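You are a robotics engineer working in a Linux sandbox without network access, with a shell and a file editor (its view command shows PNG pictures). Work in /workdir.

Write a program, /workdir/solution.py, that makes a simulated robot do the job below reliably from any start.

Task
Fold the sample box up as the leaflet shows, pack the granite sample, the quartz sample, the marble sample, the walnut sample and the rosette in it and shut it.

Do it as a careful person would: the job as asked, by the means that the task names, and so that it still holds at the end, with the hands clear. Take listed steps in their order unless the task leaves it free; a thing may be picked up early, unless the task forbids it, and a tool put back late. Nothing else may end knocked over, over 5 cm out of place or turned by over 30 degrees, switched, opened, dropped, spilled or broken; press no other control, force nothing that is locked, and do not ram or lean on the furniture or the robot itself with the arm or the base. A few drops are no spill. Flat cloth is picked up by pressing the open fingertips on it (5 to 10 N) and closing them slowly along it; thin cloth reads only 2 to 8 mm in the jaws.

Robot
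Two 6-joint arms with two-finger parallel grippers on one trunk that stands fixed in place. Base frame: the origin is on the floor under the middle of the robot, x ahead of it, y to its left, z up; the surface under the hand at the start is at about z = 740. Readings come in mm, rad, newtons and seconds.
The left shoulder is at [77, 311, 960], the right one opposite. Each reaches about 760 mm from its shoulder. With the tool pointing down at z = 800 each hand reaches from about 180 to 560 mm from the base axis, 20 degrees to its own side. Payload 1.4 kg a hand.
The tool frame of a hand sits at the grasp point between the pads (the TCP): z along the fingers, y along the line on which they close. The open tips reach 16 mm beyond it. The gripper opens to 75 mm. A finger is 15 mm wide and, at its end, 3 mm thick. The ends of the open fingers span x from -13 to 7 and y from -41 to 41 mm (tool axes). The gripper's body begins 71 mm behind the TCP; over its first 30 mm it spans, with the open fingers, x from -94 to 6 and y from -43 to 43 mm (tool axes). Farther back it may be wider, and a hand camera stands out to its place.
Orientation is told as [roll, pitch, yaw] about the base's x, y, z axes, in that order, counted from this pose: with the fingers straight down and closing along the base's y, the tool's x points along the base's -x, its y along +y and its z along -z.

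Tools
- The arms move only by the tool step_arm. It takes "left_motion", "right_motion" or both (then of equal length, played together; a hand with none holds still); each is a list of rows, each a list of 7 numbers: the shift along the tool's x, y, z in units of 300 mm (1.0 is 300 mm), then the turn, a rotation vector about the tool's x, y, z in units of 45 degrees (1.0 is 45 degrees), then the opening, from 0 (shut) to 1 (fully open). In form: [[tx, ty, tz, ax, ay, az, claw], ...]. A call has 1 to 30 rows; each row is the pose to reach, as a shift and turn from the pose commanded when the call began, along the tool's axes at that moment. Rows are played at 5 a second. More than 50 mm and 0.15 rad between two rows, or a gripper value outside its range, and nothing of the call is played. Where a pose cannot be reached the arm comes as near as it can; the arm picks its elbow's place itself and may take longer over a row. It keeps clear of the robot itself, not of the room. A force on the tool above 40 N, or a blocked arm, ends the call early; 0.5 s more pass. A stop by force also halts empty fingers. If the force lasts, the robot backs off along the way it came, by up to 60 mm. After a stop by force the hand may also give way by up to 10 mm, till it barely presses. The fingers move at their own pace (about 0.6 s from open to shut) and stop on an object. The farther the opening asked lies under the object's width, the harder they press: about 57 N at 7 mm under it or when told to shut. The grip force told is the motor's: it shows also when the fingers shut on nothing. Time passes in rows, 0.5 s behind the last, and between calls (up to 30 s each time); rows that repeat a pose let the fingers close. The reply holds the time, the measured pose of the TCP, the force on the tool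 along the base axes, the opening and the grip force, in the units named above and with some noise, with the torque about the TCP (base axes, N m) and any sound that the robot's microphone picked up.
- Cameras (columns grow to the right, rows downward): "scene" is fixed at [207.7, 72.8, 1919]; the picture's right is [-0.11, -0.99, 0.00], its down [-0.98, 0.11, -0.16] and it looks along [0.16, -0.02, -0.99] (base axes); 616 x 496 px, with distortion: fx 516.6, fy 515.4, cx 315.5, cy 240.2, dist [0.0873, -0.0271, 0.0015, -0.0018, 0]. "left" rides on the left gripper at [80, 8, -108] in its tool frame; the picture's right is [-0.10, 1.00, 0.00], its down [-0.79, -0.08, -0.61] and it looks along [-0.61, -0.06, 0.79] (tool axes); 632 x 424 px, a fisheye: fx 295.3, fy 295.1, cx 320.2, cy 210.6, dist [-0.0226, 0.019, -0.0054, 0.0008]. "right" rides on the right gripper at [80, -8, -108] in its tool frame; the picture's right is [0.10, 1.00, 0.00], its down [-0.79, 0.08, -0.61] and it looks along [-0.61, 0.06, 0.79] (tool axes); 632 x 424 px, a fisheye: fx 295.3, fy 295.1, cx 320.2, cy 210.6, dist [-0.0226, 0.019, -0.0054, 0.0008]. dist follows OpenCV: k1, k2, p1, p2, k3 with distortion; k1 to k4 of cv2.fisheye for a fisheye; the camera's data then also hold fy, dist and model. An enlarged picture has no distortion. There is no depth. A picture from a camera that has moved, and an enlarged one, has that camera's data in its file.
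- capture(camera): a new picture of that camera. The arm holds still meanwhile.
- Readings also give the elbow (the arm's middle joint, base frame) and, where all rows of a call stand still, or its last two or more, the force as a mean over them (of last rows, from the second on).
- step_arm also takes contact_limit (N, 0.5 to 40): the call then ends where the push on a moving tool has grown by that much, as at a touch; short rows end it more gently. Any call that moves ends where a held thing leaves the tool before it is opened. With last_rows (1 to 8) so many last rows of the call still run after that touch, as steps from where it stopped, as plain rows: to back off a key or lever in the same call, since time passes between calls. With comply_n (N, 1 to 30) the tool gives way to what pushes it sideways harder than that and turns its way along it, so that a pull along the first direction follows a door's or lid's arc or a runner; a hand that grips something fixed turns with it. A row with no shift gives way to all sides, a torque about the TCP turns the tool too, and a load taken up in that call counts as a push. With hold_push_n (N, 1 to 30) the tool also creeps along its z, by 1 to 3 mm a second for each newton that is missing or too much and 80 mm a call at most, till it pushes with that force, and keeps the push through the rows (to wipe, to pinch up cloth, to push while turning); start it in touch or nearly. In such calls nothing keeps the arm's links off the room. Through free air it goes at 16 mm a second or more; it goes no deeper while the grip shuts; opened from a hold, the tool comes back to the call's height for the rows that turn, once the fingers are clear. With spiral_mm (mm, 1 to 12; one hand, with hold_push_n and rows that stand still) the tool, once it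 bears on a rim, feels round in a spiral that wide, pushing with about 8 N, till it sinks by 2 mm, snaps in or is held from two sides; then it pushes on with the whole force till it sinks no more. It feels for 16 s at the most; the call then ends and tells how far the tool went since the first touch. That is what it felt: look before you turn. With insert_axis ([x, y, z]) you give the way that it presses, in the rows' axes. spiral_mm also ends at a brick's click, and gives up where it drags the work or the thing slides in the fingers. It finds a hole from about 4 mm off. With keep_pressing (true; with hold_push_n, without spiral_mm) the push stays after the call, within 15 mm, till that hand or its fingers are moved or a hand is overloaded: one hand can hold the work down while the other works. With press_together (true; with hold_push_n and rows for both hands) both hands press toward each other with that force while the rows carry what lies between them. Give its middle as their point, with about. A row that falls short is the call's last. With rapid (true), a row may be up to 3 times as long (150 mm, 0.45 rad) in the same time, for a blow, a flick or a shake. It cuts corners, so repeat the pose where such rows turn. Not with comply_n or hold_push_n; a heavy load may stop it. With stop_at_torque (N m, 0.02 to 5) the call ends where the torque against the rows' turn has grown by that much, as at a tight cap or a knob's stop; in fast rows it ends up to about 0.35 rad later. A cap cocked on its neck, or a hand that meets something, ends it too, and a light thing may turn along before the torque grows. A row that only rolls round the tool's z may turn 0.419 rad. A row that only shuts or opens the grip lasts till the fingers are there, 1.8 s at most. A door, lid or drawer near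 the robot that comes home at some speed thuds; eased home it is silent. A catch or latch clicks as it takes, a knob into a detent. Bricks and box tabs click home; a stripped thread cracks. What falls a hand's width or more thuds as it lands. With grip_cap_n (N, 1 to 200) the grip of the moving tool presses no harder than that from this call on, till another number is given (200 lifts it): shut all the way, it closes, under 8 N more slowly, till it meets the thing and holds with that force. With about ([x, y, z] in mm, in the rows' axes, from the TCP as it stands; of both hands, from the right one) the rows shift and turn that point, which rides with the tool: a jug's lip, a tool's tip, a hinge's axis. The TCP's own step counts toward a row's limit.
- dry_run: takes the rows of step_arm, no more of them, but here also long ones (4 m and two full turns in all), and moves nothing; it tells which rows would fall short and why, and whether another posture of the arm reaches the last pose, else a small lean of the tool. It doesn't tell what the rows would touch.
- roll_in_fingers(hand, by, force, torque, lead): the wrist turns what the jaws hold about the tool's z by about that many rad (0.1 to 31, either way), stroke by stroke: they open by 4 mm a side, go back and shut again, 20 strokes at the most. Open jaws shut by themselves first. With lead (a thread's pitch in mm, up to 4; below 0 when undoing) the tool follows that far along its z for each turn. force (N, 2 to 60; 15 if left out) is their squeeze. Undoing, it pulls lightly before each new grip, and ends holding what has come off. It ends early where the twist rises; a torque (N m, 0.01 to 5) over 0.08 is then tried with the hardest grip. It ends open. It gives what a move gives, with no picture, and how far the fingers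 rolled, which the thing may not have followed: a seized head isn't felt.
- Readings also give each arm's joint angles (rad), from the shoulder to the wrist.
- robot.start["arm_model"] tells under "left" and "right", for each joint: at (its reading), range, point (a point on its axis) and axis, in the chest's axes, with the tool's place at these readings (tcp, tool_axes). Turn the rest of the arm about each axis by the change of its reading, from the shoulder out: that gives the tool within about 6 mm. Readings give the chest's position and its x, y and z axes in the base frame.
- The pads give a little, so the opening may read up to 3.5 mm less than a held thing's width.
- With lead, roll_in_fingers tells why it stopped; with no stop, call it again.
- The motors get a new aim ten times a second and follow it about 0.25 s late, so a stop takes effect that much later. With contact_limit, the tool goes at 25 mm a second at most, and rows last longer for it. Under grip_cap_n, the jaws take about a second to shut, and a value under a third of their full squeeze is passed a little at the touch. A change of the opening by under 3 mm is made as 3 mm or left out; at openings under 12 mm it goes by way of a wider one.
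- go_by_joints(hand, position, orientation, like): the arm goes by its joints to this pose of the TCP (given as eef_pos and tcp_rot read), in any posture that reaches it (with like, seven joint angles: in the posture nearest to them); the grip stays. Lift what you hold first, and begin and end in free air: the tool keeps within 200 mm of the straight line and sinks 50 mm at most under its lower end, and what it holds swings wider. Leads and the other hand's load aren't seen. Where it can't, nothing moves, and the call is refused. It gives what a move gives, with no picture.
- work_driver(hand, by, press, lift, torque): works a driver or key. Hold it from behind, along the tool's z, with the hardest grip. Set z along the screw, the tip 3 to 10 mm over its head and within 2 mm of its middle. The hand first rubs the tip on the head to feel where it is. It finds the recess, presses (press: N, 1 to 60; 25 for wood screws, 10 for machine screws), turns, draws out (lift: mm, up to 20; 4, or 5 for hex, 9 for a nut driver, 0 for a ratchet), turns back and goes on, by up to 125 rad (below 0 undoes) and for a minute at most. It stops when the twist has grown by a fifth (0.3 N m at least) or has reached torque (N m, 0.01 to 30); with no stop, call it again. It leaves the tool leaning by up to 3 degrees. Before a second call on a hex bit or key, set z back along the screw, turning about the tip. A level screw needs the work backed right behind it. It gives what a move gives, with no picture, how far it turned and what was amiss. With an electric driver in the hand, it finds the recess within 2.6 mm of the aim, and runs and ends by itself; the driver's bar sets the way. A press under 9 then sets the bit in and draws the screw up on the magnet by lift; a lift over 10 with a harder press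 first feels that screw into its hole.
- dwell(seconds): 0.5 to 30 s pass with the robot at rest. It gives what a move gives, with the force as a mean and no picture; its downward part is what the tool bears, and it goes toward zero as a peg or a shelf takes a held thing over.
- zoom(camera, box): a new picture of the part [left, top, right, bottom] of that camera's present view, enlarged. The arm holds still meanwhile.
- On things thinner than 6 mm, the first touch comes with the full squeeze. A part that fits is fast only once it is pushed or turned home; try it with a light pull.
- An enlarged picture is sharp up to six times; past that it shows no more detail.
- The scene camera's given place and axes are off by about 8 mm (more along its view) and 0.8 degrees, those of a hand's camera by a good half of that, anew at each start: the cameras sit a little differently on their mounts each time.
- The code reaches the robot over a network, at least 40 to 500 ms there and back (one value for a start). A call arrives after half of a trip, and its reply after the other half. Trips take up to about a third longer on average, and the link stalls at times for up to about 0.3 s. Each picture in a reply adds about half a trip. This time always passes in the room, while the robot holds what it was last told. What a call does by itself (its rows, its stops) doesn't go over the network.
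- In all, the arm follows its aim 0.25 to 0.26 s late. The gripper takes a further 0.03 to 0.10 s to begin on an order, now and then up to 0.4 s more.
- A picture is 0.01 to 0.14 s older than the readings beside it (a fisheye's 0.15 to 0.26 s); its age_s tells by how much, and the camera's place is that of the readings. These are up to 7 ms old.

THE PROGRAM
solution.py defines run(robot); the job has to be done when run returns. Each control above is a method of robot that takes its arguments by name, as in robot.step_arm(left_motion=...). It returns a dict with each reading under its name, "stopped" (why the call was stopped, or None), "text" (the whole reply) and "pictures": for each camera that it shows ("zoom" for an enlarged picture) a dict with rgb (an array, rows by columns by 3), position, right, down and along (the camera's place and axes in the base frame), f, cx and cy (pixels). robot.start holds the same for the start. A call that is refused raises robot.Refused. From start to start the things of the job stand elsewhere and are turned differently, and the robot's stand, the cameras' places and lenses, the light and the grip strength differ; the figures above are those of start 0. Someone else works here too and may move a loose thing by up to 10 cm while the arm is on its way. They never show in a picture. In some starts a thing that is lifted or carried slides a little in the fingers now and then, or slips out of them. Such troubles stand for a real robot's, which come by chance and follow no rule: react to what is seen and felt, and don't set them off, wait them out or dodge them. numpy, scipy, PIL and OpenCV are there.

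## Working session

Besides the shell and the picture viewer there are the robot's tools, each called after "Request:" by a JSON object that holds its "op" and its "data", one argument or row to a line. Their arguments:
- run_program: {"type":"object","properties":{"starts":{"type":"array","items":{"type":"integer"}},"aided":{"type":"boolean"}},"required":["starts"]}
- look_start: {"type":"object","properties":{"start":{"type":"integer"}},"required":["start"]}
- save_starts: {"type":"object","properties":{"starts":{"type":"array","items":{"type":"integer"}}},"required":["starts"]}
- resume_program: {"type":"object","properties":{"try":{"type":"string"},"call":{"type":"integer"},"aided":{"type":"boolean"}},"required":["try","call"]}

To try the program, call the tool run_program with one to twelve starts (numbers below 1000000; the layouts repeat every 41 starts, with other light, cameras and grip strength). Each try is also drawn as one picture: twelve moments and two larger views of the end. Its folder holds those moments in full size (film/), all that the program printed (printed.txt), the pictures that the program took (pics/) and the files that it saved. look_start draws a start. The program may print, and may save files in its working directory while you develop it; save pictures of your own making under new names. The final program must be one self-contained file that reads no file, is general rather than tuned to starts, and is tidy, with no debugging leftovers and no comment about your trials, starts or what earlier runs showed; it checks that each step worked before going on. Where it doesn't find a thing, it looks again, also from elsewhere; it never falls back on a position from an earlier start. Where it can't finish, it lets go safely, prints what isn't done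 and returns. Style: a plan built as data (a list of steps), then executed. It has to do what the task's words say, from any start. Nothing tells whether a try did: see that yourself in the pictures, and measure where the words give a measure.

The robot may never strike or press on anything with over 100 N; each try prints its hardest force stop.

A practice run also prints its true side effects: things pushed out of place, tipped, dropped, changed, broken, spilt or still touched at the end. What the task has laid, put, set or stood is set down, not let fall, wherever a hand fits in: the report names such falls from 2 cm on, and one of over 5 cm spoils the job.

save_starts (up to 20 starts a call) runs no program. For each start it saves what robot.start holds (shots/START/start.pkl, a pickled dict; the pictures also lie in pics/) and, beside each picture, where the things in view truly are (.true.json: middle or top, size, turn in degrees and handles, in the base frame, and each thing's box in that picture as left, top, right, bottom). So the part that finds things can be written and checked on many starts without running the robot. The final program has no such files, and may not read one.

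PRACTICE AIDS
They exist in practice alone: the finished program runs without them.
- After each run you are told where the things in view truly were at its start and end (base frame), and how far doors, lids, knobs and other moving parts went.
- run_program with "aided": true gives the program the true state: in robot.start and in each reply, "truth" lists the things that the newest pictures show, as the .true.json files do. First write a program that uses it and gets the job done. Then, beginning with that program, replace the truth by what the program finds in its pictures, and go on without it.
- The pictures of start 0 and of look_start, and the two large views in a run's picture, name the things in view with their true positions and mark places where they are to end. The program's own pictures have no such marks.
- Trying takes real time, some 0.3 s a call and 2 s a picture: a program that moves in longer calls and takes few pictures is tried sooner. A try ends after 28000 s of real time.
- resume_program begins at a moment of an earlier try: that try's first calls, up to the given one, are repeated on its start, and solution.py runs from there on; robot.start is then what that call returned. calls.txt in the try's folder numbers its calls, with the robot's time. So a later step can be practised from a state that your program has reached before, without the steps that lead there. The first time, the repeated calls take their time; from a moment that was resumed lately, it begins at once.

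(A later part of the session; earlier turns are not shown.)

```bash
cd /workdir; cat src/i_job.py
```

```text
# ----------------------------------------------------------------- the job

RAISED = 16.0    # a panel that stands off the table by this angle is easy to fork


class Job(Watch):
    coming, tried = (), 0    # the steps after this one, and the tries at it so far
    laden = None             # how and where the sample in hand was taken
    upset = False            # whether a try was broken off

    def hover(self, hand, stroke, alone=True):
        """Takes a hand to where a stroke begins and looks; tells whether the box is about where it was thought to be."""
        box, first = self.scene.box, stroke.keys()[0]
        there = self.travel(hand, box @ first.pose, first.gap)
        if there and self.glance(self.look(hand)):
            return True
        self.inspect(hand, alone=alone)
        return differ(box, self.scene.box) < 20 and self.travel(hand, self.scene.box @ first.pose, first.gap)

    def play(self, hand, way, box=None, cap=200):
        return self.body.move({hand: way}, box or self.scene.box, grip_cap_n=cap)

    def tip(self, hand, box, finger=0):
        """Where a fingertip, or the middle between the two, is in the frame of the box."""
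        arm = self.arms[hand]
        return box.inv() @ (arm.pose @ (TIP + vec(0, finger * arm.width / 2, 0)))

    def let_go(self):
        """Takes both hands off the work and to their rests, whatever they were doing."""
        self.body.wait(0.6)
        for arm in self.arms.values():
            arm.aim_at_reading()
            arm.in_doubt = True
        if self.laden:
            self.put_back()
        for hand, arm in self.arms.items():
            if arm.pose.p[2] < TABLE_Z + 90:
                self.play(hand, [To(gap=max(arm.gap, 30), rows=3), To(arm.pose.shifted(70 * UP), speed=80)], Pose())
        self.park()

    def attend(self, step, coming):
        """Works at a step till it is done or its tries are used up; tells whether it is done well enough to go on."""
        self.coming = coming
        for self.tried in range(step.tries):
            try:
                if self.upset:
                    self.let_go()
                    self.inspect("right", {}, step.leaves)
                self.upset = False
                if step.done(self.scene):
                    break
                self.take_on(step)
            except self.faults as fault:
                print(f"{step.title}: {fault}")
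                self.upset = True
        return not self.upset and step.done(self.scene, 6)

    def take_on(self, step):
        step.do(self, step)

    # Making room

    def carry(self, hand, handle, boxes):
        self.park(OTHER[hand])
        if not self.hover(hand, handle):
            return False
        end = boxes[-1]
        way = [to.placed(self.scene.box) for to in handle.land()] + [handle.bear().placed(box) for box in boxes[1:]]
        stop = self.play(hand, way + [handle.at(rows=3).placed(end)], Pose())
        held = self.arms[hand].pose @ handle.at().pose.inv()
        self.scene.box = on_table(*held.p[:2], held.yaw())
        self.play(hand, handle.leave())
        self.inspect(hand)
        return not stop and differ(end, self.scene.box) < 30

    def clear_away(self):
        """Draws one of the samples that lie nearest to the box away from it."""
        scene = self.scene
        nearest = sorted(scene.samples, key=lambda name: norm(scene.box @ card_points(scene.angles) - scene.samples[name].p).min())
        return any(self.slide(name, scene.samples[name].p[1] + 120) for name in nearest)

    def arrange(self, step, berths=None):
        """Finds a hand with room for the step, carrying the box where it must."""
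        scene, berths = self.scene, berths or {}
        for attempt in range(6):
            act = step.act(scene.angles)
            cast = scene.cast(act, scene.box)
            crowds = attempt == 0 and any(scene.berth(name, scene.box) < least for name, least in berths.items())
            if cast.score > (9 if attempt == 0 else -5) and cast.room > 7 and not crowds:
                break
            legs = scene.carrying(act, self.wishes(step), berths)
            if legs:
                all(self.carry(*leg) for leg in legs)
            elif cast.room > TIGHT or not self.clear_away():
                break
        else:
            cast = scene.cast(step.act(scene.angles), scene.box)
        if cast.room <= 0:
            raise Trouble("no hand has room for it")
        return cast

    def wishes(self, step):
        angles, acts = self.scene.angles, []
        for before, after in zip([step] + self.coming, self.coming[:3]):
            angles = {**angles, **before.leaves}
            acts.append(after.act(angles))
        return acts

    def begin(self, step):
        """Has the helping hand hold the box and the main hand hover; gives the main hand and the strokes."""
        for _ in range(4):
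            cast = self.arrange(step)
            hand, helper = cast.hand, OTHER[cast.hand]
            strokes = [kinds[i] for kinds, i in zip(step.kinds(self.scene.angles), cast.picks)]
            if len(strokes) == 1:
                self.park(helper)
                if self.hover(hand, strokes[0]):
                    return hand, strokes
                continue
            self.park(hand)
            if self.hover(helper, strokes[1]):
                box, (near, *down) = self.scene.box, strokes[1].land()
                self.play(helper, down, self.home_in(helper, near, box))
                if self.hover(hand, strokes[0], False):
                    return hand, strokes
                self.play(helper, strokes[1].leave(), box)
        raise Trouble("the box does not stay in its place")

    def finish(self, step, hand, stroke, holder=None):
        self.play(hand, stroke.leave())
        if holder:
            self.play(OTHER[hand], holder.leave())
        self.inspect(hand, step.leaves)

    def home_in(self, hand, to, frame, cap=200):
        """Plays a waypoint and makes up for the level miss that the joints' friction leaves; gives the frame that does so."""
        goal = frame @ to.pose.p
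        for _ in range(3):
            self.play(hand, [to, To(rows=2)], frame, cap)
            miss = (goal - self.arms[hand].pose.p) * (1, 1, 0)
            if not 1.2 < norm(miss) < 9:
                break
            frame = frame.shifted(0.7 * miss)
        return frame

    # Folding

    def flip(self, step):
        """Pinches a flat panel by its edge and rolls it off the table."""
        hand, (flip,) = self.begin(step)
        roll = 0
        stop = self.play(hand, flip.land()) or self.play(hand, [To(gap=0)], cap=flip.SQUEEZE)
        if not stop and flip.gripped(self.arms[hand].width):
            for k in (1, 2):
                stop = stop or self.play(hand, flip.roll(roll, k * flip.ROLL / 2), cap=flip.SQUEEZE + k % 2)
                roll = roll if stop else k * flip.ROLL / 2
        self.play(hand, flip.leave(roll))
        self.inspect(hand, step.leaves)

    def crease(self, step):
        """Forks a panel, bends it over, holds it there till the crease has set and lets it spring back."""
        hand, strokes = self.begin(step)
        if not self.play(hand, strokes[0].fork() + strokes[0].bend()):
            self.body.wait(4)
        self.finish(step, hand, *strokes)

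    def bend(self, step):
        """Creases a panel; one that lies too low for the fork is first raised further."""
        low = self.scene.angles[step.panel] < (22 if self.tried % 2 else RAISED - 3.5)
        return self.flip(step.start) if low else self.crease(step)

    def flatten(self, step):
        """Lays a wing over; one that leans out too far for that is first bent again."""
        return self.crease(step) if step.start.done(self.scene) else self.bend(step.start)

    def back_up(self, hand, roll, gap, load):
        """Plays a waypoint of the beak and moves its aim till the backing fingertip holds the wall upright."""
        for _ in range(4):
            if self.play(hand, [roll.beak(gap, load)]):
                return False
            miss = -84 - self.tip(hand, self.scene.box, roll.side)[1]
            if abs(miss) < 2.5:
                return True
            roll.lead = np.clip(roll.lead + 0.8 * miss, -14, 14)
        return False

    def stand_wall(self, hand, roll):
        """Stands the front wall up and takes it and the inner wall between the fingers."""
        return (not self.play(hand, roll.land() + roll.stand()) and self.back_up(hand, roll, 70, 0)
                and not any(self.play(hand, [roll.beak(24, load)]) for load in (0, 0.3, 0.55)) and self.arms[hand].width < 32
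                and self.back_up(hand, roll, 24, 0.8) and abs(self.tip(hand, self.scene.box, roll.side)[2] - 38) < 11)

    def reach(self, hand, stroke):
        first = stroke.keys()[0]
        self.travel(hand, self.scene.box @ first.pose, first.gap)

    def roll(self, step):
        """One hand holds the front wall upright while the other tucks the ears behind it; then the inner wall goes over them."""
        hand, (roll, holder, *pinches, second, prop) = self.begin(step)
        first, helper = next(pinch for pinch in pinches if pinch.name != second.name), OTHER[hand]
        if not self.stand_wall(hand, roll):
            self.play(hand, [roll.beak(OPEN, 0)] + (roll.land() + roll.stand())[::-1])
            self.play(helper, holder.leave())
            self.inspect(hand, {name: self.scene.angles[name] for name in ("front wall", "wall top", "inner wall")})
            return
        self.play(helper, holder.leave())
        sprung = {name: self.scene.angles[name] for name in LATCHED}
        self.scene.angles.update(roll.moves)
        self.reach(helper, first)
        self.play(helper, first.land())
        self.play(helper, first.leave())
        self.reach(helper, second)
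        self.play(helper, second.land(10))
        roll.lead = 0
        self.play(hand, roll.roll())
        self.play(helper, second.leave())
        self.reach(helper, prop)
        self.play(helper, prop.fork() + prop.bend())
        self.latch(hand, roll)
        self.play(helper, prop.leave())
        self.play(hand, roll.leave())
        self.inspect(hand, sprung, {**sprung, "front wall": 54, "wall top": 30}, step.leaves)

    def latch(self, hand, roll):
        """Pushes the inner wall down and presses on its top till both tabs have clicked."""
        height, self.body.heard = 60, ""
        for press in (16, 24, 24) + (30,) * 11:
            self.play(hand, [roll.push(height - 5, press), To(rows=2)])
            self.body.wait(1)
            height = self.tip(hand, self.scene.box, -roll.side)[2]
            if height < 35:
                break
        self.play(hand, [roll.palm(0, 22, rows=6)])
        for _ in range(16):
            self.play(hand, [To(rows=1)])
            self.play(hand, [roll.palm(0, 30)], cap=7)
            self.body.wait(3.5)
            if self.body.heard.count("click") > 1:
                break

    # Packing

    def note_place(self, name, place):
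        """Keeps where a sample is: in the box's frame if it is in the box."""
        scene = self.scene
        scene.samples.pop(name, None)
        scene.packed.pop(name, None)
        if place and place.p[2] > TABLE_Z + 1:
            scene.packed[name] = scene.box.inv() @ place
        elif place:
            scene.samples[name] = place

    def reach_for(self, hand, name, stroke):
        """Takes a hand to where a stroke on a sample begins and looks; gives the sample's pose if it is still about there."""
        place, first = self.scene.whereabouts()[name], stroke.keys()[0]
        self.park(OTHER[hand])
        there = self.travel(hand, place @ first.pose, first.gap)
        seen = self.spot([self.look(hand)], name, place)
        self.note_place(name, seen)
        return seen if there else None

    def search(self, name):
        """Looks for a sample on the table and then in the box, on its floor and on the others."""
        self.hunt()
        if name not in self.scene.samples:
            sights = self.inspect("left", {}, {})
            for height in (CARD, CARD + 20):
                if name not in self.scene.packed:
                    self.note_place(name, self.spot(sights, name, self.scene.box.shifted(height * UP), 72, 90))

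    def slide(self, name, least_y=-999):
        way = self.scene.sliding(name, least_y)
        if way is None:
            return False
        hand, slide = way
        place = self.reach_for(hand, name, slide)
        if place:
            self.play(hand, slide.draw(), place)
            self.play(hand, slide.leave(), place)
            self.note_place(name, self.spot([self.look(hand)], name, place @ Pose(slide.way * slide.length), 32, 45))
        if name not in self.scene.samples:
            self.hunt()
        return True

    def pack(self, step):
        name, scene = step.sample, self.scene
        if name not in scene.whereabouts():
            return self.search(name)
        self.arrange(step)
        grips = self.make_room(step) if name in scene.whereabouts() else None
        if grips and self.pick_up(name, grips[0]):
            self.set_down(name, grips[1])

    def make_room(self, step):
        """The grips for a sample; if there are none, it is drawn to a handier place or the box is taken from its side."""
        name, scene = step.sample, self.scene
        for berth in (50, 90, 130):
            grips = scene.grips(name)
            if grips or name not in scene.samples or self.slide(name):
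                return grips
            self.arrange(step, {name: berth})
        self.clear_away()

    def holds(self, take):
        return abs(self.arms["left"].width - take.width + 1) < 5

    def pick_up(self, name, take):
        place = self.reach_for("left", name, take)
        if not place:
            return False
        self.note_place(name, None)
        self.laden = take, self.home_in("left", take.at(26, take.wide), place)
        self.play("left", [take.at(0, take.wide, speed=80), take.at(0, take.width + 6, rows=2)], self.laden[1])
        self.play("left", [To(gap=0), take.at(0), To(rows=2)], self.laden[1], take.FORCE)
        if self.holds(take):
            self.play("left", [take.at(68, speed=100)], self.laden[1], take.FORCE)
        if not self.holds(take):
            self.put_back()
            self.note_place(name, place)
        return bool(self.laden)

    def put_back(self):
        """Lets go of a sample where it was taken."""
        (take, place), self.laden = self.laden, None
        if self.arms["left"].width > 30:
            if norm((place @ take.grip.p - self.arms["left"].goal.p)[:2]) > 10:
                self.travel("left", place @ take.at(68).pose, laden=True)
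            self.play("left", [take.at(0, speed=80)], place, take.FORCE)
        self.play("left", [To(gap=take.wide, rows=3), take.at(68, take.wide)], place)

    def set_down(self, name, put):
        scene, arm = self.scene, self.arms["left"]
        for _ in range(3):
            self.travel("left", scene.box @ put.keys()[0].pose, laden=True)
            sight = self.look("left")
            if not self.holds(put) or self.glance(sight):
                break
            self.inspect("right", alone=False)
        else:
            return self.put_back()
        if self.holds(put):
            self.grip_as_seen(sight, name, put)
            frame = self.home_in("left", put.at(26, speed=100), scene.box, put.FORCE)
            self.play("left", [put.at(8, speed=60), put.at(-2, speed=40), To(rows=2)], frame, put.FORCE)
        self.laden = None
        if not self.holds(put):
            return self.play("left", [put.at(75, put.width)])
        lies = arm.pose @ put.grip.inv() @ put.place
        self.play("left", [put.at(0, put.width + 7, rows=3), put.at(25, put.width + 7, speed=80), put.at(75, put.width)], frame)
        sight, meant = self.look("left"), scene.box @ put.place
        seen = self.spot([sight], name, meant)
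        if seen and norm(seen.p - meant.p) < 15:
            self.note_place(name, on_table(*lies.p[:2], lies.yaw()).shifted(put.place.p[2] * UP))

    def grip_as_seen(self, sight, name, put):
        """Makes up for how a sample has slid or tipped in the fingers."""
        meant = sight.arm.pose @ put.grip.inv() @ put.place
        shape = BlockShape(name, None, meant @ Pose(-TABLE_Z * UP))
        along, tip = (0, 4) if PLACES[name][2] == "y" else (1, 5)
        states, doubt = around(np.zeros(6), (along, 15, 3), (3, 9, 3), (tip, 24, 6)), np.full(6, 0.8)
        doubt[[along, 3, tip]] = 4, 2, 4
        state = states[(scores([sight], shape, states, 2) - unlikely(states, doubt).sum(1)).argmax()]
        state = polish([sight], shape, state, state, doubt)[0]
        merit, shown = borne_out([sight], shape, state)
        if merit.sum() > 0.4 * (3 + shown.sum()):
            put.grip = put.place @ (shape.frame @ state_poses(state)).inv() @ sight.arm.pose

    # Shutting

    def bear_on_wall(self, hand, guide):
        """Tells whether the fingertips bear on the top of the front wall; where they have slid off it, they try again."""
        for _ in range(3):
            _, y, z = self.tip(hand, self.scene.box)
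            if z > 47:
                break
            self.play(hand, [guide.at(y, z, rows=2), guide.at(y, 70)])
            guide.lead[1] += 2.5 * np.sign(guide.TOP - y)
            self.play(hand, guide.land())
        guide.lead = np.zeros(3)
        return self.tip(hand, self.scene.box)[2] > 47

    def lower_lid(self, hand, swing, opening, within):
        """Presses on the lid, as hard as it takes to bring it to a slope; tells whether it came there."""
        for _ in range(7):
            if self.play(hand, swing.lower(opening)):
                return False
            miss = swing.opening(self.tip(hand, self.scene.box)) - opening
            if abs(miss) < within:
                return True
            swing.firmer += np.clip(0.09 * miss, -0.8, 0.8)
        return abs(miss) < 2 * within

    def tuck(self, hand, swing, guide, deeper):
        """Pushes the flap in over the front wall and the lid down after it; tells whether the flap has gone in."""
        helper, box = OTHER[hand], self.scene.box
        for _ in range(4):
            self.body.move({helper: [guide.push_in(deeper), To(rows=2)], hand: [swing.hold()]}, box)
            miss = vec(guide.along, guide.IN + deeper, guide.HIGH) - self.tip(helper, box)
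            if abs(miss[1]) < 2:
                break
            guide.lead += 0.9 * miss * (0, 1, 1)
        self.play(hand, swing.tuck())
        guide.lead = np.zeros(3)
        return -10 < swing.opening(self.tip(hand, box)) < 12

    def shut(self, step):
        """One hand swings the lid over; the other holds the box and then pushes the flap in behind the front wall."""
        hand, (swing, guide) = self.begin(step)
        helper, sprung = OTHER[hand], {name: self.scene.angles[name] for name in step.leaves}
        if not self.bear_on_wall(helper, guide):
            self.play(helper, guide.leave())
            return self.inspect(hand)
        tucked, over = False, not self.play(hand, swing.fork() + swing.bend()) and self.lower_lid(hand, swing, 43, 3.5)
        for deeper in (0, 3, 6) if over else ():
            self.play(helper, guide.make_way()[bool(deeper):])
            self.lower_lid(hand, swing, 33, 6)
            tucked = self.lower_lid(hand, swing, 24, 2.5) and self.tuck(hand, swing, guide, deeper)
            if tucked:
                break
        self.play(helper, guide.make_way()[1:] + guide.leave()[1:])
        if tucked:
            self.play(hand, swing.press())
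        self.play(hand, swing.leave())
        self.inspect(hand, sprung, {"back wall": 86, "lid": 70, "lid flap": 76}, step.leaves)
```

```bash
cd /workdir; cat src/h_watch.py src/j_plan.py
```

```text
# ------------------------------------------------- moving about and looking

def tilted(x, y, z, pitch, roll, spin):
    return Pose((x, y, z), rx(roll) @ ry(-pitch) @ rz(spin) @ TOOL_DOWN)


PARK = {"left": tilted(235, 480, 960, 0, 0, -50), "right": tilted(235, -480, 960, 0, 0, 50)}
OVERVIEWS = [[("right", tilted(250, -240, 1040, 10, 0, 0)), ("right", tilted(250, -160, 1080, 10, 15, -45)),
              ("left", tilted(250, 240, 1080, 20, 0, -45)), ("left", tilted(250, 0, 1080, 30, 0, 45))],
             [("left", tilted(250, 80, 1080, 10, -15, -45)), ("left", tilted(300, 200, 1040, 5, 0, 0)),
              ("right", tilted(250, -80, 1080, 10, 15, 90)), ("right", tilted(350, -80, 1080, 10, 15, 90))]]
POSE_DOUBT = vec(4, 4, 1.2, 1.5, 0.35, 0.35)
WANTED = np.r_[1.2, 1.2, 0.4, 3, 1, 1, np.full(len(JOINTED), 3.0)]    # the doubt that a good look leaves
SLIM = 15.0                                                            # an opening at which the fingers hide little


def differ(a, b):
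    """How far the corners of the box lie apart at two poses."""
    return norm(a.p - b.p) + 2 * abs(wrap(a.yaw() - b.yaw()))


class Watch:
    """Takes the hands through free air and keeps the scene up to date."""

    def __init__(self, robot):
        self.body = Body(robot)
        self.arms = self.body.arms
        self.scene = Scene(self.arms)
        self.shape = BoxShape(self.scene)
        self.lenses = {h: View(robot.start["pictures"][h]) for h in HANDS}
        self.doubt = np.full(len(JOINTED), 0.3)
        self.dice = np.random.default_rng(0)
        self.faults = Trouble, robot.Refused, ValueError, IndexError

    def way_room(self, hand, stops, gap, laden):
        """The room along a way by the joints, beyond what its two ends have."""
        scene, other = self.scene, self.arms[OTHER[hand]]
        stops = np.clip(stops, LOWEST + 1, HIGHEST - 1)
        q = np.concatenate([np.linspace(a, b, 10) for a, b in zip(stops, stops[1:])]) + self.arms[hand].offset
        tools, body = tool_at(hand, q), balls(hand, q)
        rooms = [apart(body, balls(other.name, other.q + other.offset)), (scene.off_furniture(body) - BALL_RADII).min(-1),
                 tools.p[:, 2] - TABLE_Z - 40]
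        if scene.box:
            card = tools.inv().spread(scene.box @ card_points(scene.angles))
            rooms.append(off_hand(card, 50 if laden else gap).min(-1))
            if laden:
                rooms.append(outside(card, vec(-42, -30, -10), vec(42, 30, 22)).min(-1))
        rooms = np.array(rooms)
        return (rooms - np.minimum(rooms[:, [0, -1]].min(1) - 3, 20)[:, None]).min()

    def travel(self, hand, goal, gap=None, laden=False):
        """Takes a hand through free air; tells whether it got there."""
        arm = self.arms[hand]
        gap = arm.gap if gap is None else gap
        start, end = arm.q_goal, arm.solve(goal)
        ways = [[end]]
        for height in (870, 930, 1000, 1080):
            first, last = (arm.solve(p.shifted(UP * max(0, height - p.p[2]))) for p in (arm.goal, goal))
            ways += [[first, last, end], [first, arm.solve(PARK[hand].shifted(UP * max(0, height - 960))), last, end]]
        ways = ways[:1] + ways[1::2] + ways[2::2]
        rooms = [self.way_room(hand, [start] + way, gap, laden) for way in ways]
        stop = self.body.move({hand: self.body.swing(hand, ways[np.argmax(np.minimum(rooms, 0))], gap) + [To(rows=2)]}, rapid=not laden)
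        if not stop and (arm.in_doubt or norm(arm.pose.p - arm.goal.p) > 12):
            self.body.wait(0.6)
            arm.recover_aim()
            stop = self.body.move({hand: [To(goal, gap, rows=2)]})
        return not stop and norm(arm.pose.p - arm.goal.p) < 12

    def park(self, *hands):
        for hand in hands or HANDS:
            for _ in range(3):
                if norm(self.arms[hand].goal.p - PARK[hand].p) > 20:
                    self.travel(hand, PARK[hand])

    def look(self, hand):
        return Sight(self.body.robot.capture(camera=hand)["pictures"][hand], self.arms[hand], self.arms[OTHER[hand]])

    def look_from(self, hand, pose, gap=SLIM):
        self.travel(hand, pose, gap)
        self.body.wait(0.5)
        return self.look(hand)

    def tour(self, views, gap=SLIM):
        sights = []
        for hand, pose in views:
            self.park(OTHER[hand])
            sights.append(self.look_from(hand, pose, gap))
        return sights

    def viewpoints(self, hand, target, near, far):
        """Poses, drawn by lot, at which a hand has room and its camera has a point in view."""
        arm, other, u = self.arms[hand], self.arms[OTHER[hand]], self.dice.uniform(-1, 1, (6, 6000))
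        R = rx(42 * u[0]) @ ry(42 * u[1]) @ rz(180 * u[2]) @ TOOL_DOWN
        rays = unit(np.c_[0.12 * u[3] - 0.32, 0.4 * u[4], np.ones(len(R))]) * np.interp(u[5], (-1, 1), (near, far))[:, None]
        tools = Pose(target, R) @ Pose(-rays - arm.mount.p)
        q = joints_for(hand, tools)
        fit = np.flatnonzero((self.scene.arm_room(hand, q) > 10) & (tools.p[:, 2] > TABLE_Z + 90))[:400]
        tools, body, card = tools[fit], balls(hand, q[fit]), self.scene.box @ card_points(self.scene.angles)[::4]
        room = np.min([apart(body, balls(other.name, other.q + other.offset)), off_hand(tools.inv().spread(card), SLIM).min(-1),
                       (norm(body[:, :, None] - card).min(-1) - BALL_RADII).min(-1)], 0)
        return tools[np.flatnonzero(room > 25)[:250]]

    def view_from(self, hand, tools, gap):
        """The box's edge points as the camera would have them at these poses: their weights and the ways out."""
        arm, lens = self.arms[hand], self.lenses[hand]
        cameras = tools @ arm.mount
        points, _, out, kind = self.shape.outline(np.tile(box_state(self.scene), (len(tools.p), 1)), cameras.p, 2)
        seen = sample(past_gripper(lens, arm.mount, gap), lens.project(points, cameras[:, None])) * ~through(cameras.p[:, None], points, *CHEST)
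        return seen * WEIGHT[kind] ** 2 / (2 + (norm(points - cameras.p[:, None]) / 280) ** 2), out

    # The first look round

    def survey(self):
        """Finds the blank, the leaflet, the table and the samples, and calibrates the arms on the blank."""
        scene = self.scene
        for views in OVERVIEWS * 2:
            sights = self.tour(views, OPEN)
            scene.box, shots = find_blank(sights)
            if not shots:
                continue
            scene.leaflet = find_leaflet(sights, [s.clear_of(self.shape.hides) for s in sights])
            close = [sight for hand in HANDS for sight in self.tour(self.calibration_views(hand))]
            fits = [(sight.arm.name, sight.q, *fit_blank(sight, scene.box)) for sight in close]
            good = [fit[:4] for fit in fits if fit[4] > 60]
            scene.box, misses = calibrate(self.arms, shots + good, scene.box)
            if len(good) > 0.7 * len(close) and np.percentile(misses, 80) < 8:
                break
        else:
            raise Trouble("the flat box is not to be made out")
        for sight in sights + close:
            sight.place()
        scene.box = on_table(*scene.box.p[:2], scene.box.yaw())
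        scene.leaflet = find_leaflet(sights, [s.clear_of(self.shape.hides) for s in sights])
        scene.corners = map_table(sights + close, [s.clear_of(self.shape.hides, scene.behind_leaflet) for s in sights + close])
        scene.edge = scene.corners[0][0]
        self.hunt(sights + close)

    def calibration_views(self, hand):
        """Views of the blank from postures that differ as much as they can."""
        self.park(OTHER[hand])
        tools = self.viewpoints(hand, self.scene.box @ vec(0, 40, 0), 230, 420)
        weight = self.view_from(hand, tools, SLIM)[0].sum(1)
        tools = tools[weight > 0.7 * np.percentile(weight, 90)]
        q, picks = joints_for(hand, tools), [0]
        spaced = q / (q.std(0) + 8)
        for _ in range(8):
            picks.append(norm(spaced[:, None] - spaced[picks]).min(1).argmax())
        return [(hand, tools[i]) for i in sorted(set(picks[1:]), key=lambda i: q[i, 5])]

    # Following the box

    def vantage(self, hand, doubt, used):
        """The pose from which a hand's camera would tell most of what is in doubt, and how much doubt it would leave."""
        arm, state = self.arms[hand], box_state(self.scene)
        moved = self.shape.outline(state + np.r_[[0 * state], 0.01 * np.eye(len(state))], self.scene.box @ vec(9, 9, 900), 2)[0]
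        shifts = np.clip((moved[1:] - moved[0]) / 0.01, -6, 6)
        share = (norm(shifts) * (doubt / WANTED)[:, None])[6:].sum(0) + 1e-6
        tools = self.viewpoints(hand, (np.average(moved[0], 0, share) + moved[0].mean(0)) / 2, 250, 430)
        if not len(tools.p):
            return np.inf, hand, next(pose for h, pose in OVERVIEWS[len(used) % 2] if h == hand)
        weight, out = self.view_from(hand, tools, SLIM)
        J = np.einsum("knj,hnj->hnk", shifts, out)
        left = np.diagonal(np.linalg.inv(np.swapaxes(J * weight[..., None], 1, 2) @ J + np.diag(doubt ** -2.0)), 0, 1, 2)
        cost = (left / WANTED ** 2).sum(1) - weight.sum(1) / 20 + np.abs(joints_for(hand, tools) - arm.q_goal).sum(1) / 500
        cost += sum(3 * np.exp(-(norm((tools @ arm.mount.p) - sight.pose.p) / 110) ** 2) for sight in used)
        return cost.min(), hand, tools[cost.argmin()]

    def adopt(self, state, left):
        self.scene.box, self.doubt = on_table(*state[:3]), left[6:]
        self.scene.angles.update({name: angle if angle > 1.5 or name == "lid" else 0.0 for name, angle in zip(JOINTED, state[6:])})
        if latched(self.scene.angles):
            self.scene.angles.update(LATCHED)

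    def guess(self, outcome):
        """The state that the box has if the work has left these angles, and the doubt about it."""
        angles = {**self.scene.angles, **outcome}
        creep = np.array([25 if name in outcome else 3 if abs(angles[name]) > 3 else 0.8 for name in JOINTED])
        doubt = np.minimum(np.hypot(self.doubt, creep), np.where(creep > 3, 25, 5.9))
        doubt[[latched(angles) and name in LATCHED for name in JOINTED]] = 0.3
        return np.r_[state_of(self.scene.box), [angles[name] for name in JOINTED]], np.r_[POSE_DOUBT * (2, 2, 2, 1, 1, 1), doubt]

    def inspect(self, hand, *outcomes, alone=True):
        """Finds the box again after it was worked on. Each outcome has angles that the work may have left;
        the first is the one that takes most room."""
        outcomes, sights = outcomes or ({},), []
        if alone:
            self.park(OTHER[hand])
        guesses = [self.guess(outcome) for outcome in outcomes]
        self.scene.angles.update(outcomes[0])
        left, needed = guesses[0][1], [0, 1, 2] + [6 + JOINTED.index(name) for name in outcomes[0]]
        for attempt in range(6):
            _, hand, pose = min((self.vantage(h, left, sights) for h in (HANDS if alone and attempt else [hand])), key=lambda v: v[0])
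            if alone:
                self.park(OTHER[hand])
            sights.append(self.look_from(hand, pose))
            if len(sights) < min(len(outcomes), 2):
                continue
            state, left, share, _ = max((follow_box(sights[-2:], self.shape, *guess, True) for guess in guesses), key=lambda fit: fit[3])
            if share < 0.55:
                wider = np.r_[30, 30, 8, POSE_DOUBT[3:], np.full(len(JOINTED), 4.0 * attempt)]
                guesses = [(prior, np.maximum(doubt, wider)) for prior, doubt in guesses]
                left = guesses[0][1]
                continue
            self.adopt(state, left)
            if (left[needed] < 1.7 * WANTED[needed]).all() or attempt > 1:
                return sights
        raise Trouble("the box is not to be made out")

    def glance(self, sight):
        """Sets the box's pose right by a look from near by; tells whether it was about where it was thought to be."""
        state, _, share, _ = follow_box([sight], self.shape, box_state(self.scene), np.r_[POSE_DOUBT, np.clip(self.doubt, 0.5, 3)], False)
        if share > 0.5:
            self.scene.box = on_table(*state[:3])
        return share > 0.5

    # Following the samples

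    def hunt(self, sights=()):
        """Looks the table over for the samples that are not packed."""
        scene, sights = self.scene, list(sights)
        names = [name for name in SAMPLES if name not in scene.packed]
        for views in [[]] * bool(sights) + OVERVIEWS:
            sights += self.tour(views)
            masks = [sight.clear_of(self.shape.hides, scene.behind_leaflet) for sight in sights]
            scene.samples = find_samples(sights, masks, scene.corners, names, self.shape.hides)
            if len(scene.samples) == len(names):
                return

    def spot(self, sights, name, place, far=16, turn=15):
        """The pose of a sample that is thought to lie near a place, or None."""
        others = [(self.scene.box @ p).p[:2] for n, p in self.scene.packed.items() if n != name and place.p[2] < TABLE_Z + 10]
        shape = BlockShape(name, self.shape.hides, Pose(UP * (place.p[2] - TABLE_Z)))
        state, score, share = fit_block(sights, shape, state_of(place), far, turn, others)
        return on_table(*state[:3]).shifted(shape.frame.p) if share > 0.4 and score > 3 else None


# ---------------------------------------------------------------- the plan

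class Step:
    """One step of the plan: what does it, its strokes (the main one first), the angles that it is to leave and the least ones."""

    vital = True    # whether the steps after it need it

    def __init__(self, title, do, kinds, leaves, least, tries=4):
        self.title, self.do, self.kinds, self.leaves, self.least, self.tries = title, do, kinds, leaves, least, tries

    def act(self, angles):
        return Act(angles, *self.kinds(angles))

    def done(self, scene, margin=0):
        return all(scene.angles[name] >= angle - margin for name, angle in self.least.items())


class BendStep(Step):
    def __init__(self, title, panel, least, tops=(124,)):
        super().__init__(title, Job.bend, lambda angles: [Bend.kinds(panel, angles, tops)], {panel: 70}, {panel: least}, 8)
        self.panel = panel
        self.start = Step(title, Job.flip, lambda angles: [Flip.kinds(panel, angles)], {panel: 18}, {panel: RAISED}, 7)


class RollStep(Step):
    def __init__(self):
        leaves = {**LATCHED, "back wall": 39, "right back ear": 85, "left back ear": 85}
        super().__init__("roll the inner wall in", Job.roll, self.strokes, leaves, {}, 4)

    @staticmethod
    def strokes(angles):
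        right, left = (Pinch.kinds(side + " side", angles, (95,), (-50, -25, 0, 25, 50)) for side in SIDES)
        return [Roll.kinds(angles), Hold.kinds((20, 40), 27), right, left, right + left, Prop.kinds(angles)]

    def done(self, scene, margin=0):
        return latched(scene.angles)


class PackStep(Step):
    vital = False

    def __init__(self, name):
        super().__init__(f"pack the {name}", Job.pack, lambda angles: [Put.kinds(name)], {}, {}, 12)
        self.sample = name

    def done(self, scene, margin=0):
        return self.sample in scene.packed if margin else scene.stowed(self.sample)


class ShutStep(Step):
    def __init__(self):
        super().__init__("shut the lid", Job.shut, lambda angles: [Swing.kinds(angles), Guide.kinds()],
                         {"back wall": 90, "lid": 91, "lid flap": 88}, {}, 5)

    def done(self, scene, margin=0):
        return scene.angles["back wall"] + scene.angles["lid"] > 176 and scene.angles["lid flap"] > 80


def bend_steps(*how):
    step = BendStep(*how)
    return [step.start, step]


def wing_steps(name):
    start, bend = bend_steps(f"crease the {name}", name, 65)
    flatten = Step(f"crease the {name} well", Job.flatten, lambda angles: [Flatten.kinds(name)], {name: 95}, {name: 88}, 6)
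    flatten.start = bend
    return [start, bend, flatten]


def ear_step(name):
    rest = 72 if "back" in name else 63
    return Step(f"fold the {name} in", Job.crease, lambda angles: [Twist.kinds(name, angles), Hold.kinds((-25, 0, 25))], {name: rest}, {name: rest - 5})


def make_plan(sides):
    plan = []
    for side in sides:
        plan += bend_steps(f"fold the {side} side up", side + " side", 48, (124, 100))
    plan += [BendStep(f"crease the {side} side well", side + " side", 65) for side in sides]
    plan += bend_steps("crease the inner wall", "inner wall", 58)
    for side in sides:
        plan += wing_steps(side + " lid wing")
    plan += bend_steps("crease the lid flap", "lid flap", 60)
    plan += [ear_step(f"{side} {end} ear") for end in ("front", "back") for side in sides]
    plan += [Step("lift the back wall", Job.crease, lambda angles: [Heave.kinds(angles), Hold.kinds((-40, -10))],
                  {"back wall": 34}, {"back wall": 29}),
             Step("fold the back wall up", Job.crease, lambda angles: [Shove.kinds(angles), Hold.kinds((-58, -45), 28)],
                  {"back wall": 44}, {"back wall": 40}),
             Step("fold the front wall up", Job.crease, lambda angles: [Raise.kinds(angles), Hold.kinds((10, 35))],
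                  {"front wall": 36, "inner wall": 54}, {"front wall": 26}),
             RollStep()]
    return plan + [PackStep(name) for name in SAMPLES] + [ShutStep()]


def side_order(scene):
    """The sides of the box, the one that the hands reach better first."""
    def ease(side):
        flip, bend = bend_steps("", side + " side", 0, (124, 100))
        return min(scene.cast(flip.act(scene.angles), scene.box).score, scene.cast(bend.act({**scene.angles, **flip.leaves}), scene.box).score)

    return sorted(SIDES, key=ease, reverse=True)


def execute(job, plan):
    """Works through the plan; gives the steps that are not done."""
    undone = []
    for i, step in enumerate(plan):
        if not job.attend(step, plan[i + 1:]):
            if step.vital:
                return undone + plan[i:]
            undone.append(step)
    return undone


def work(job):
    try:
        job.survey()
        undone = execute(job, make_plan(side_order(job.scene)))
    except job.faults as fault:
        print(f"cannot begin: {fault}")
        undone = make_plan(list(SIDES))
    if undone:
        job.let_go()
        print("Not done: " + "; ".join(dict.fromkeys(step.title for step in undone)) + ".")
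    else:
        job.park()
        print("The box is folded, packed and shut.")
```

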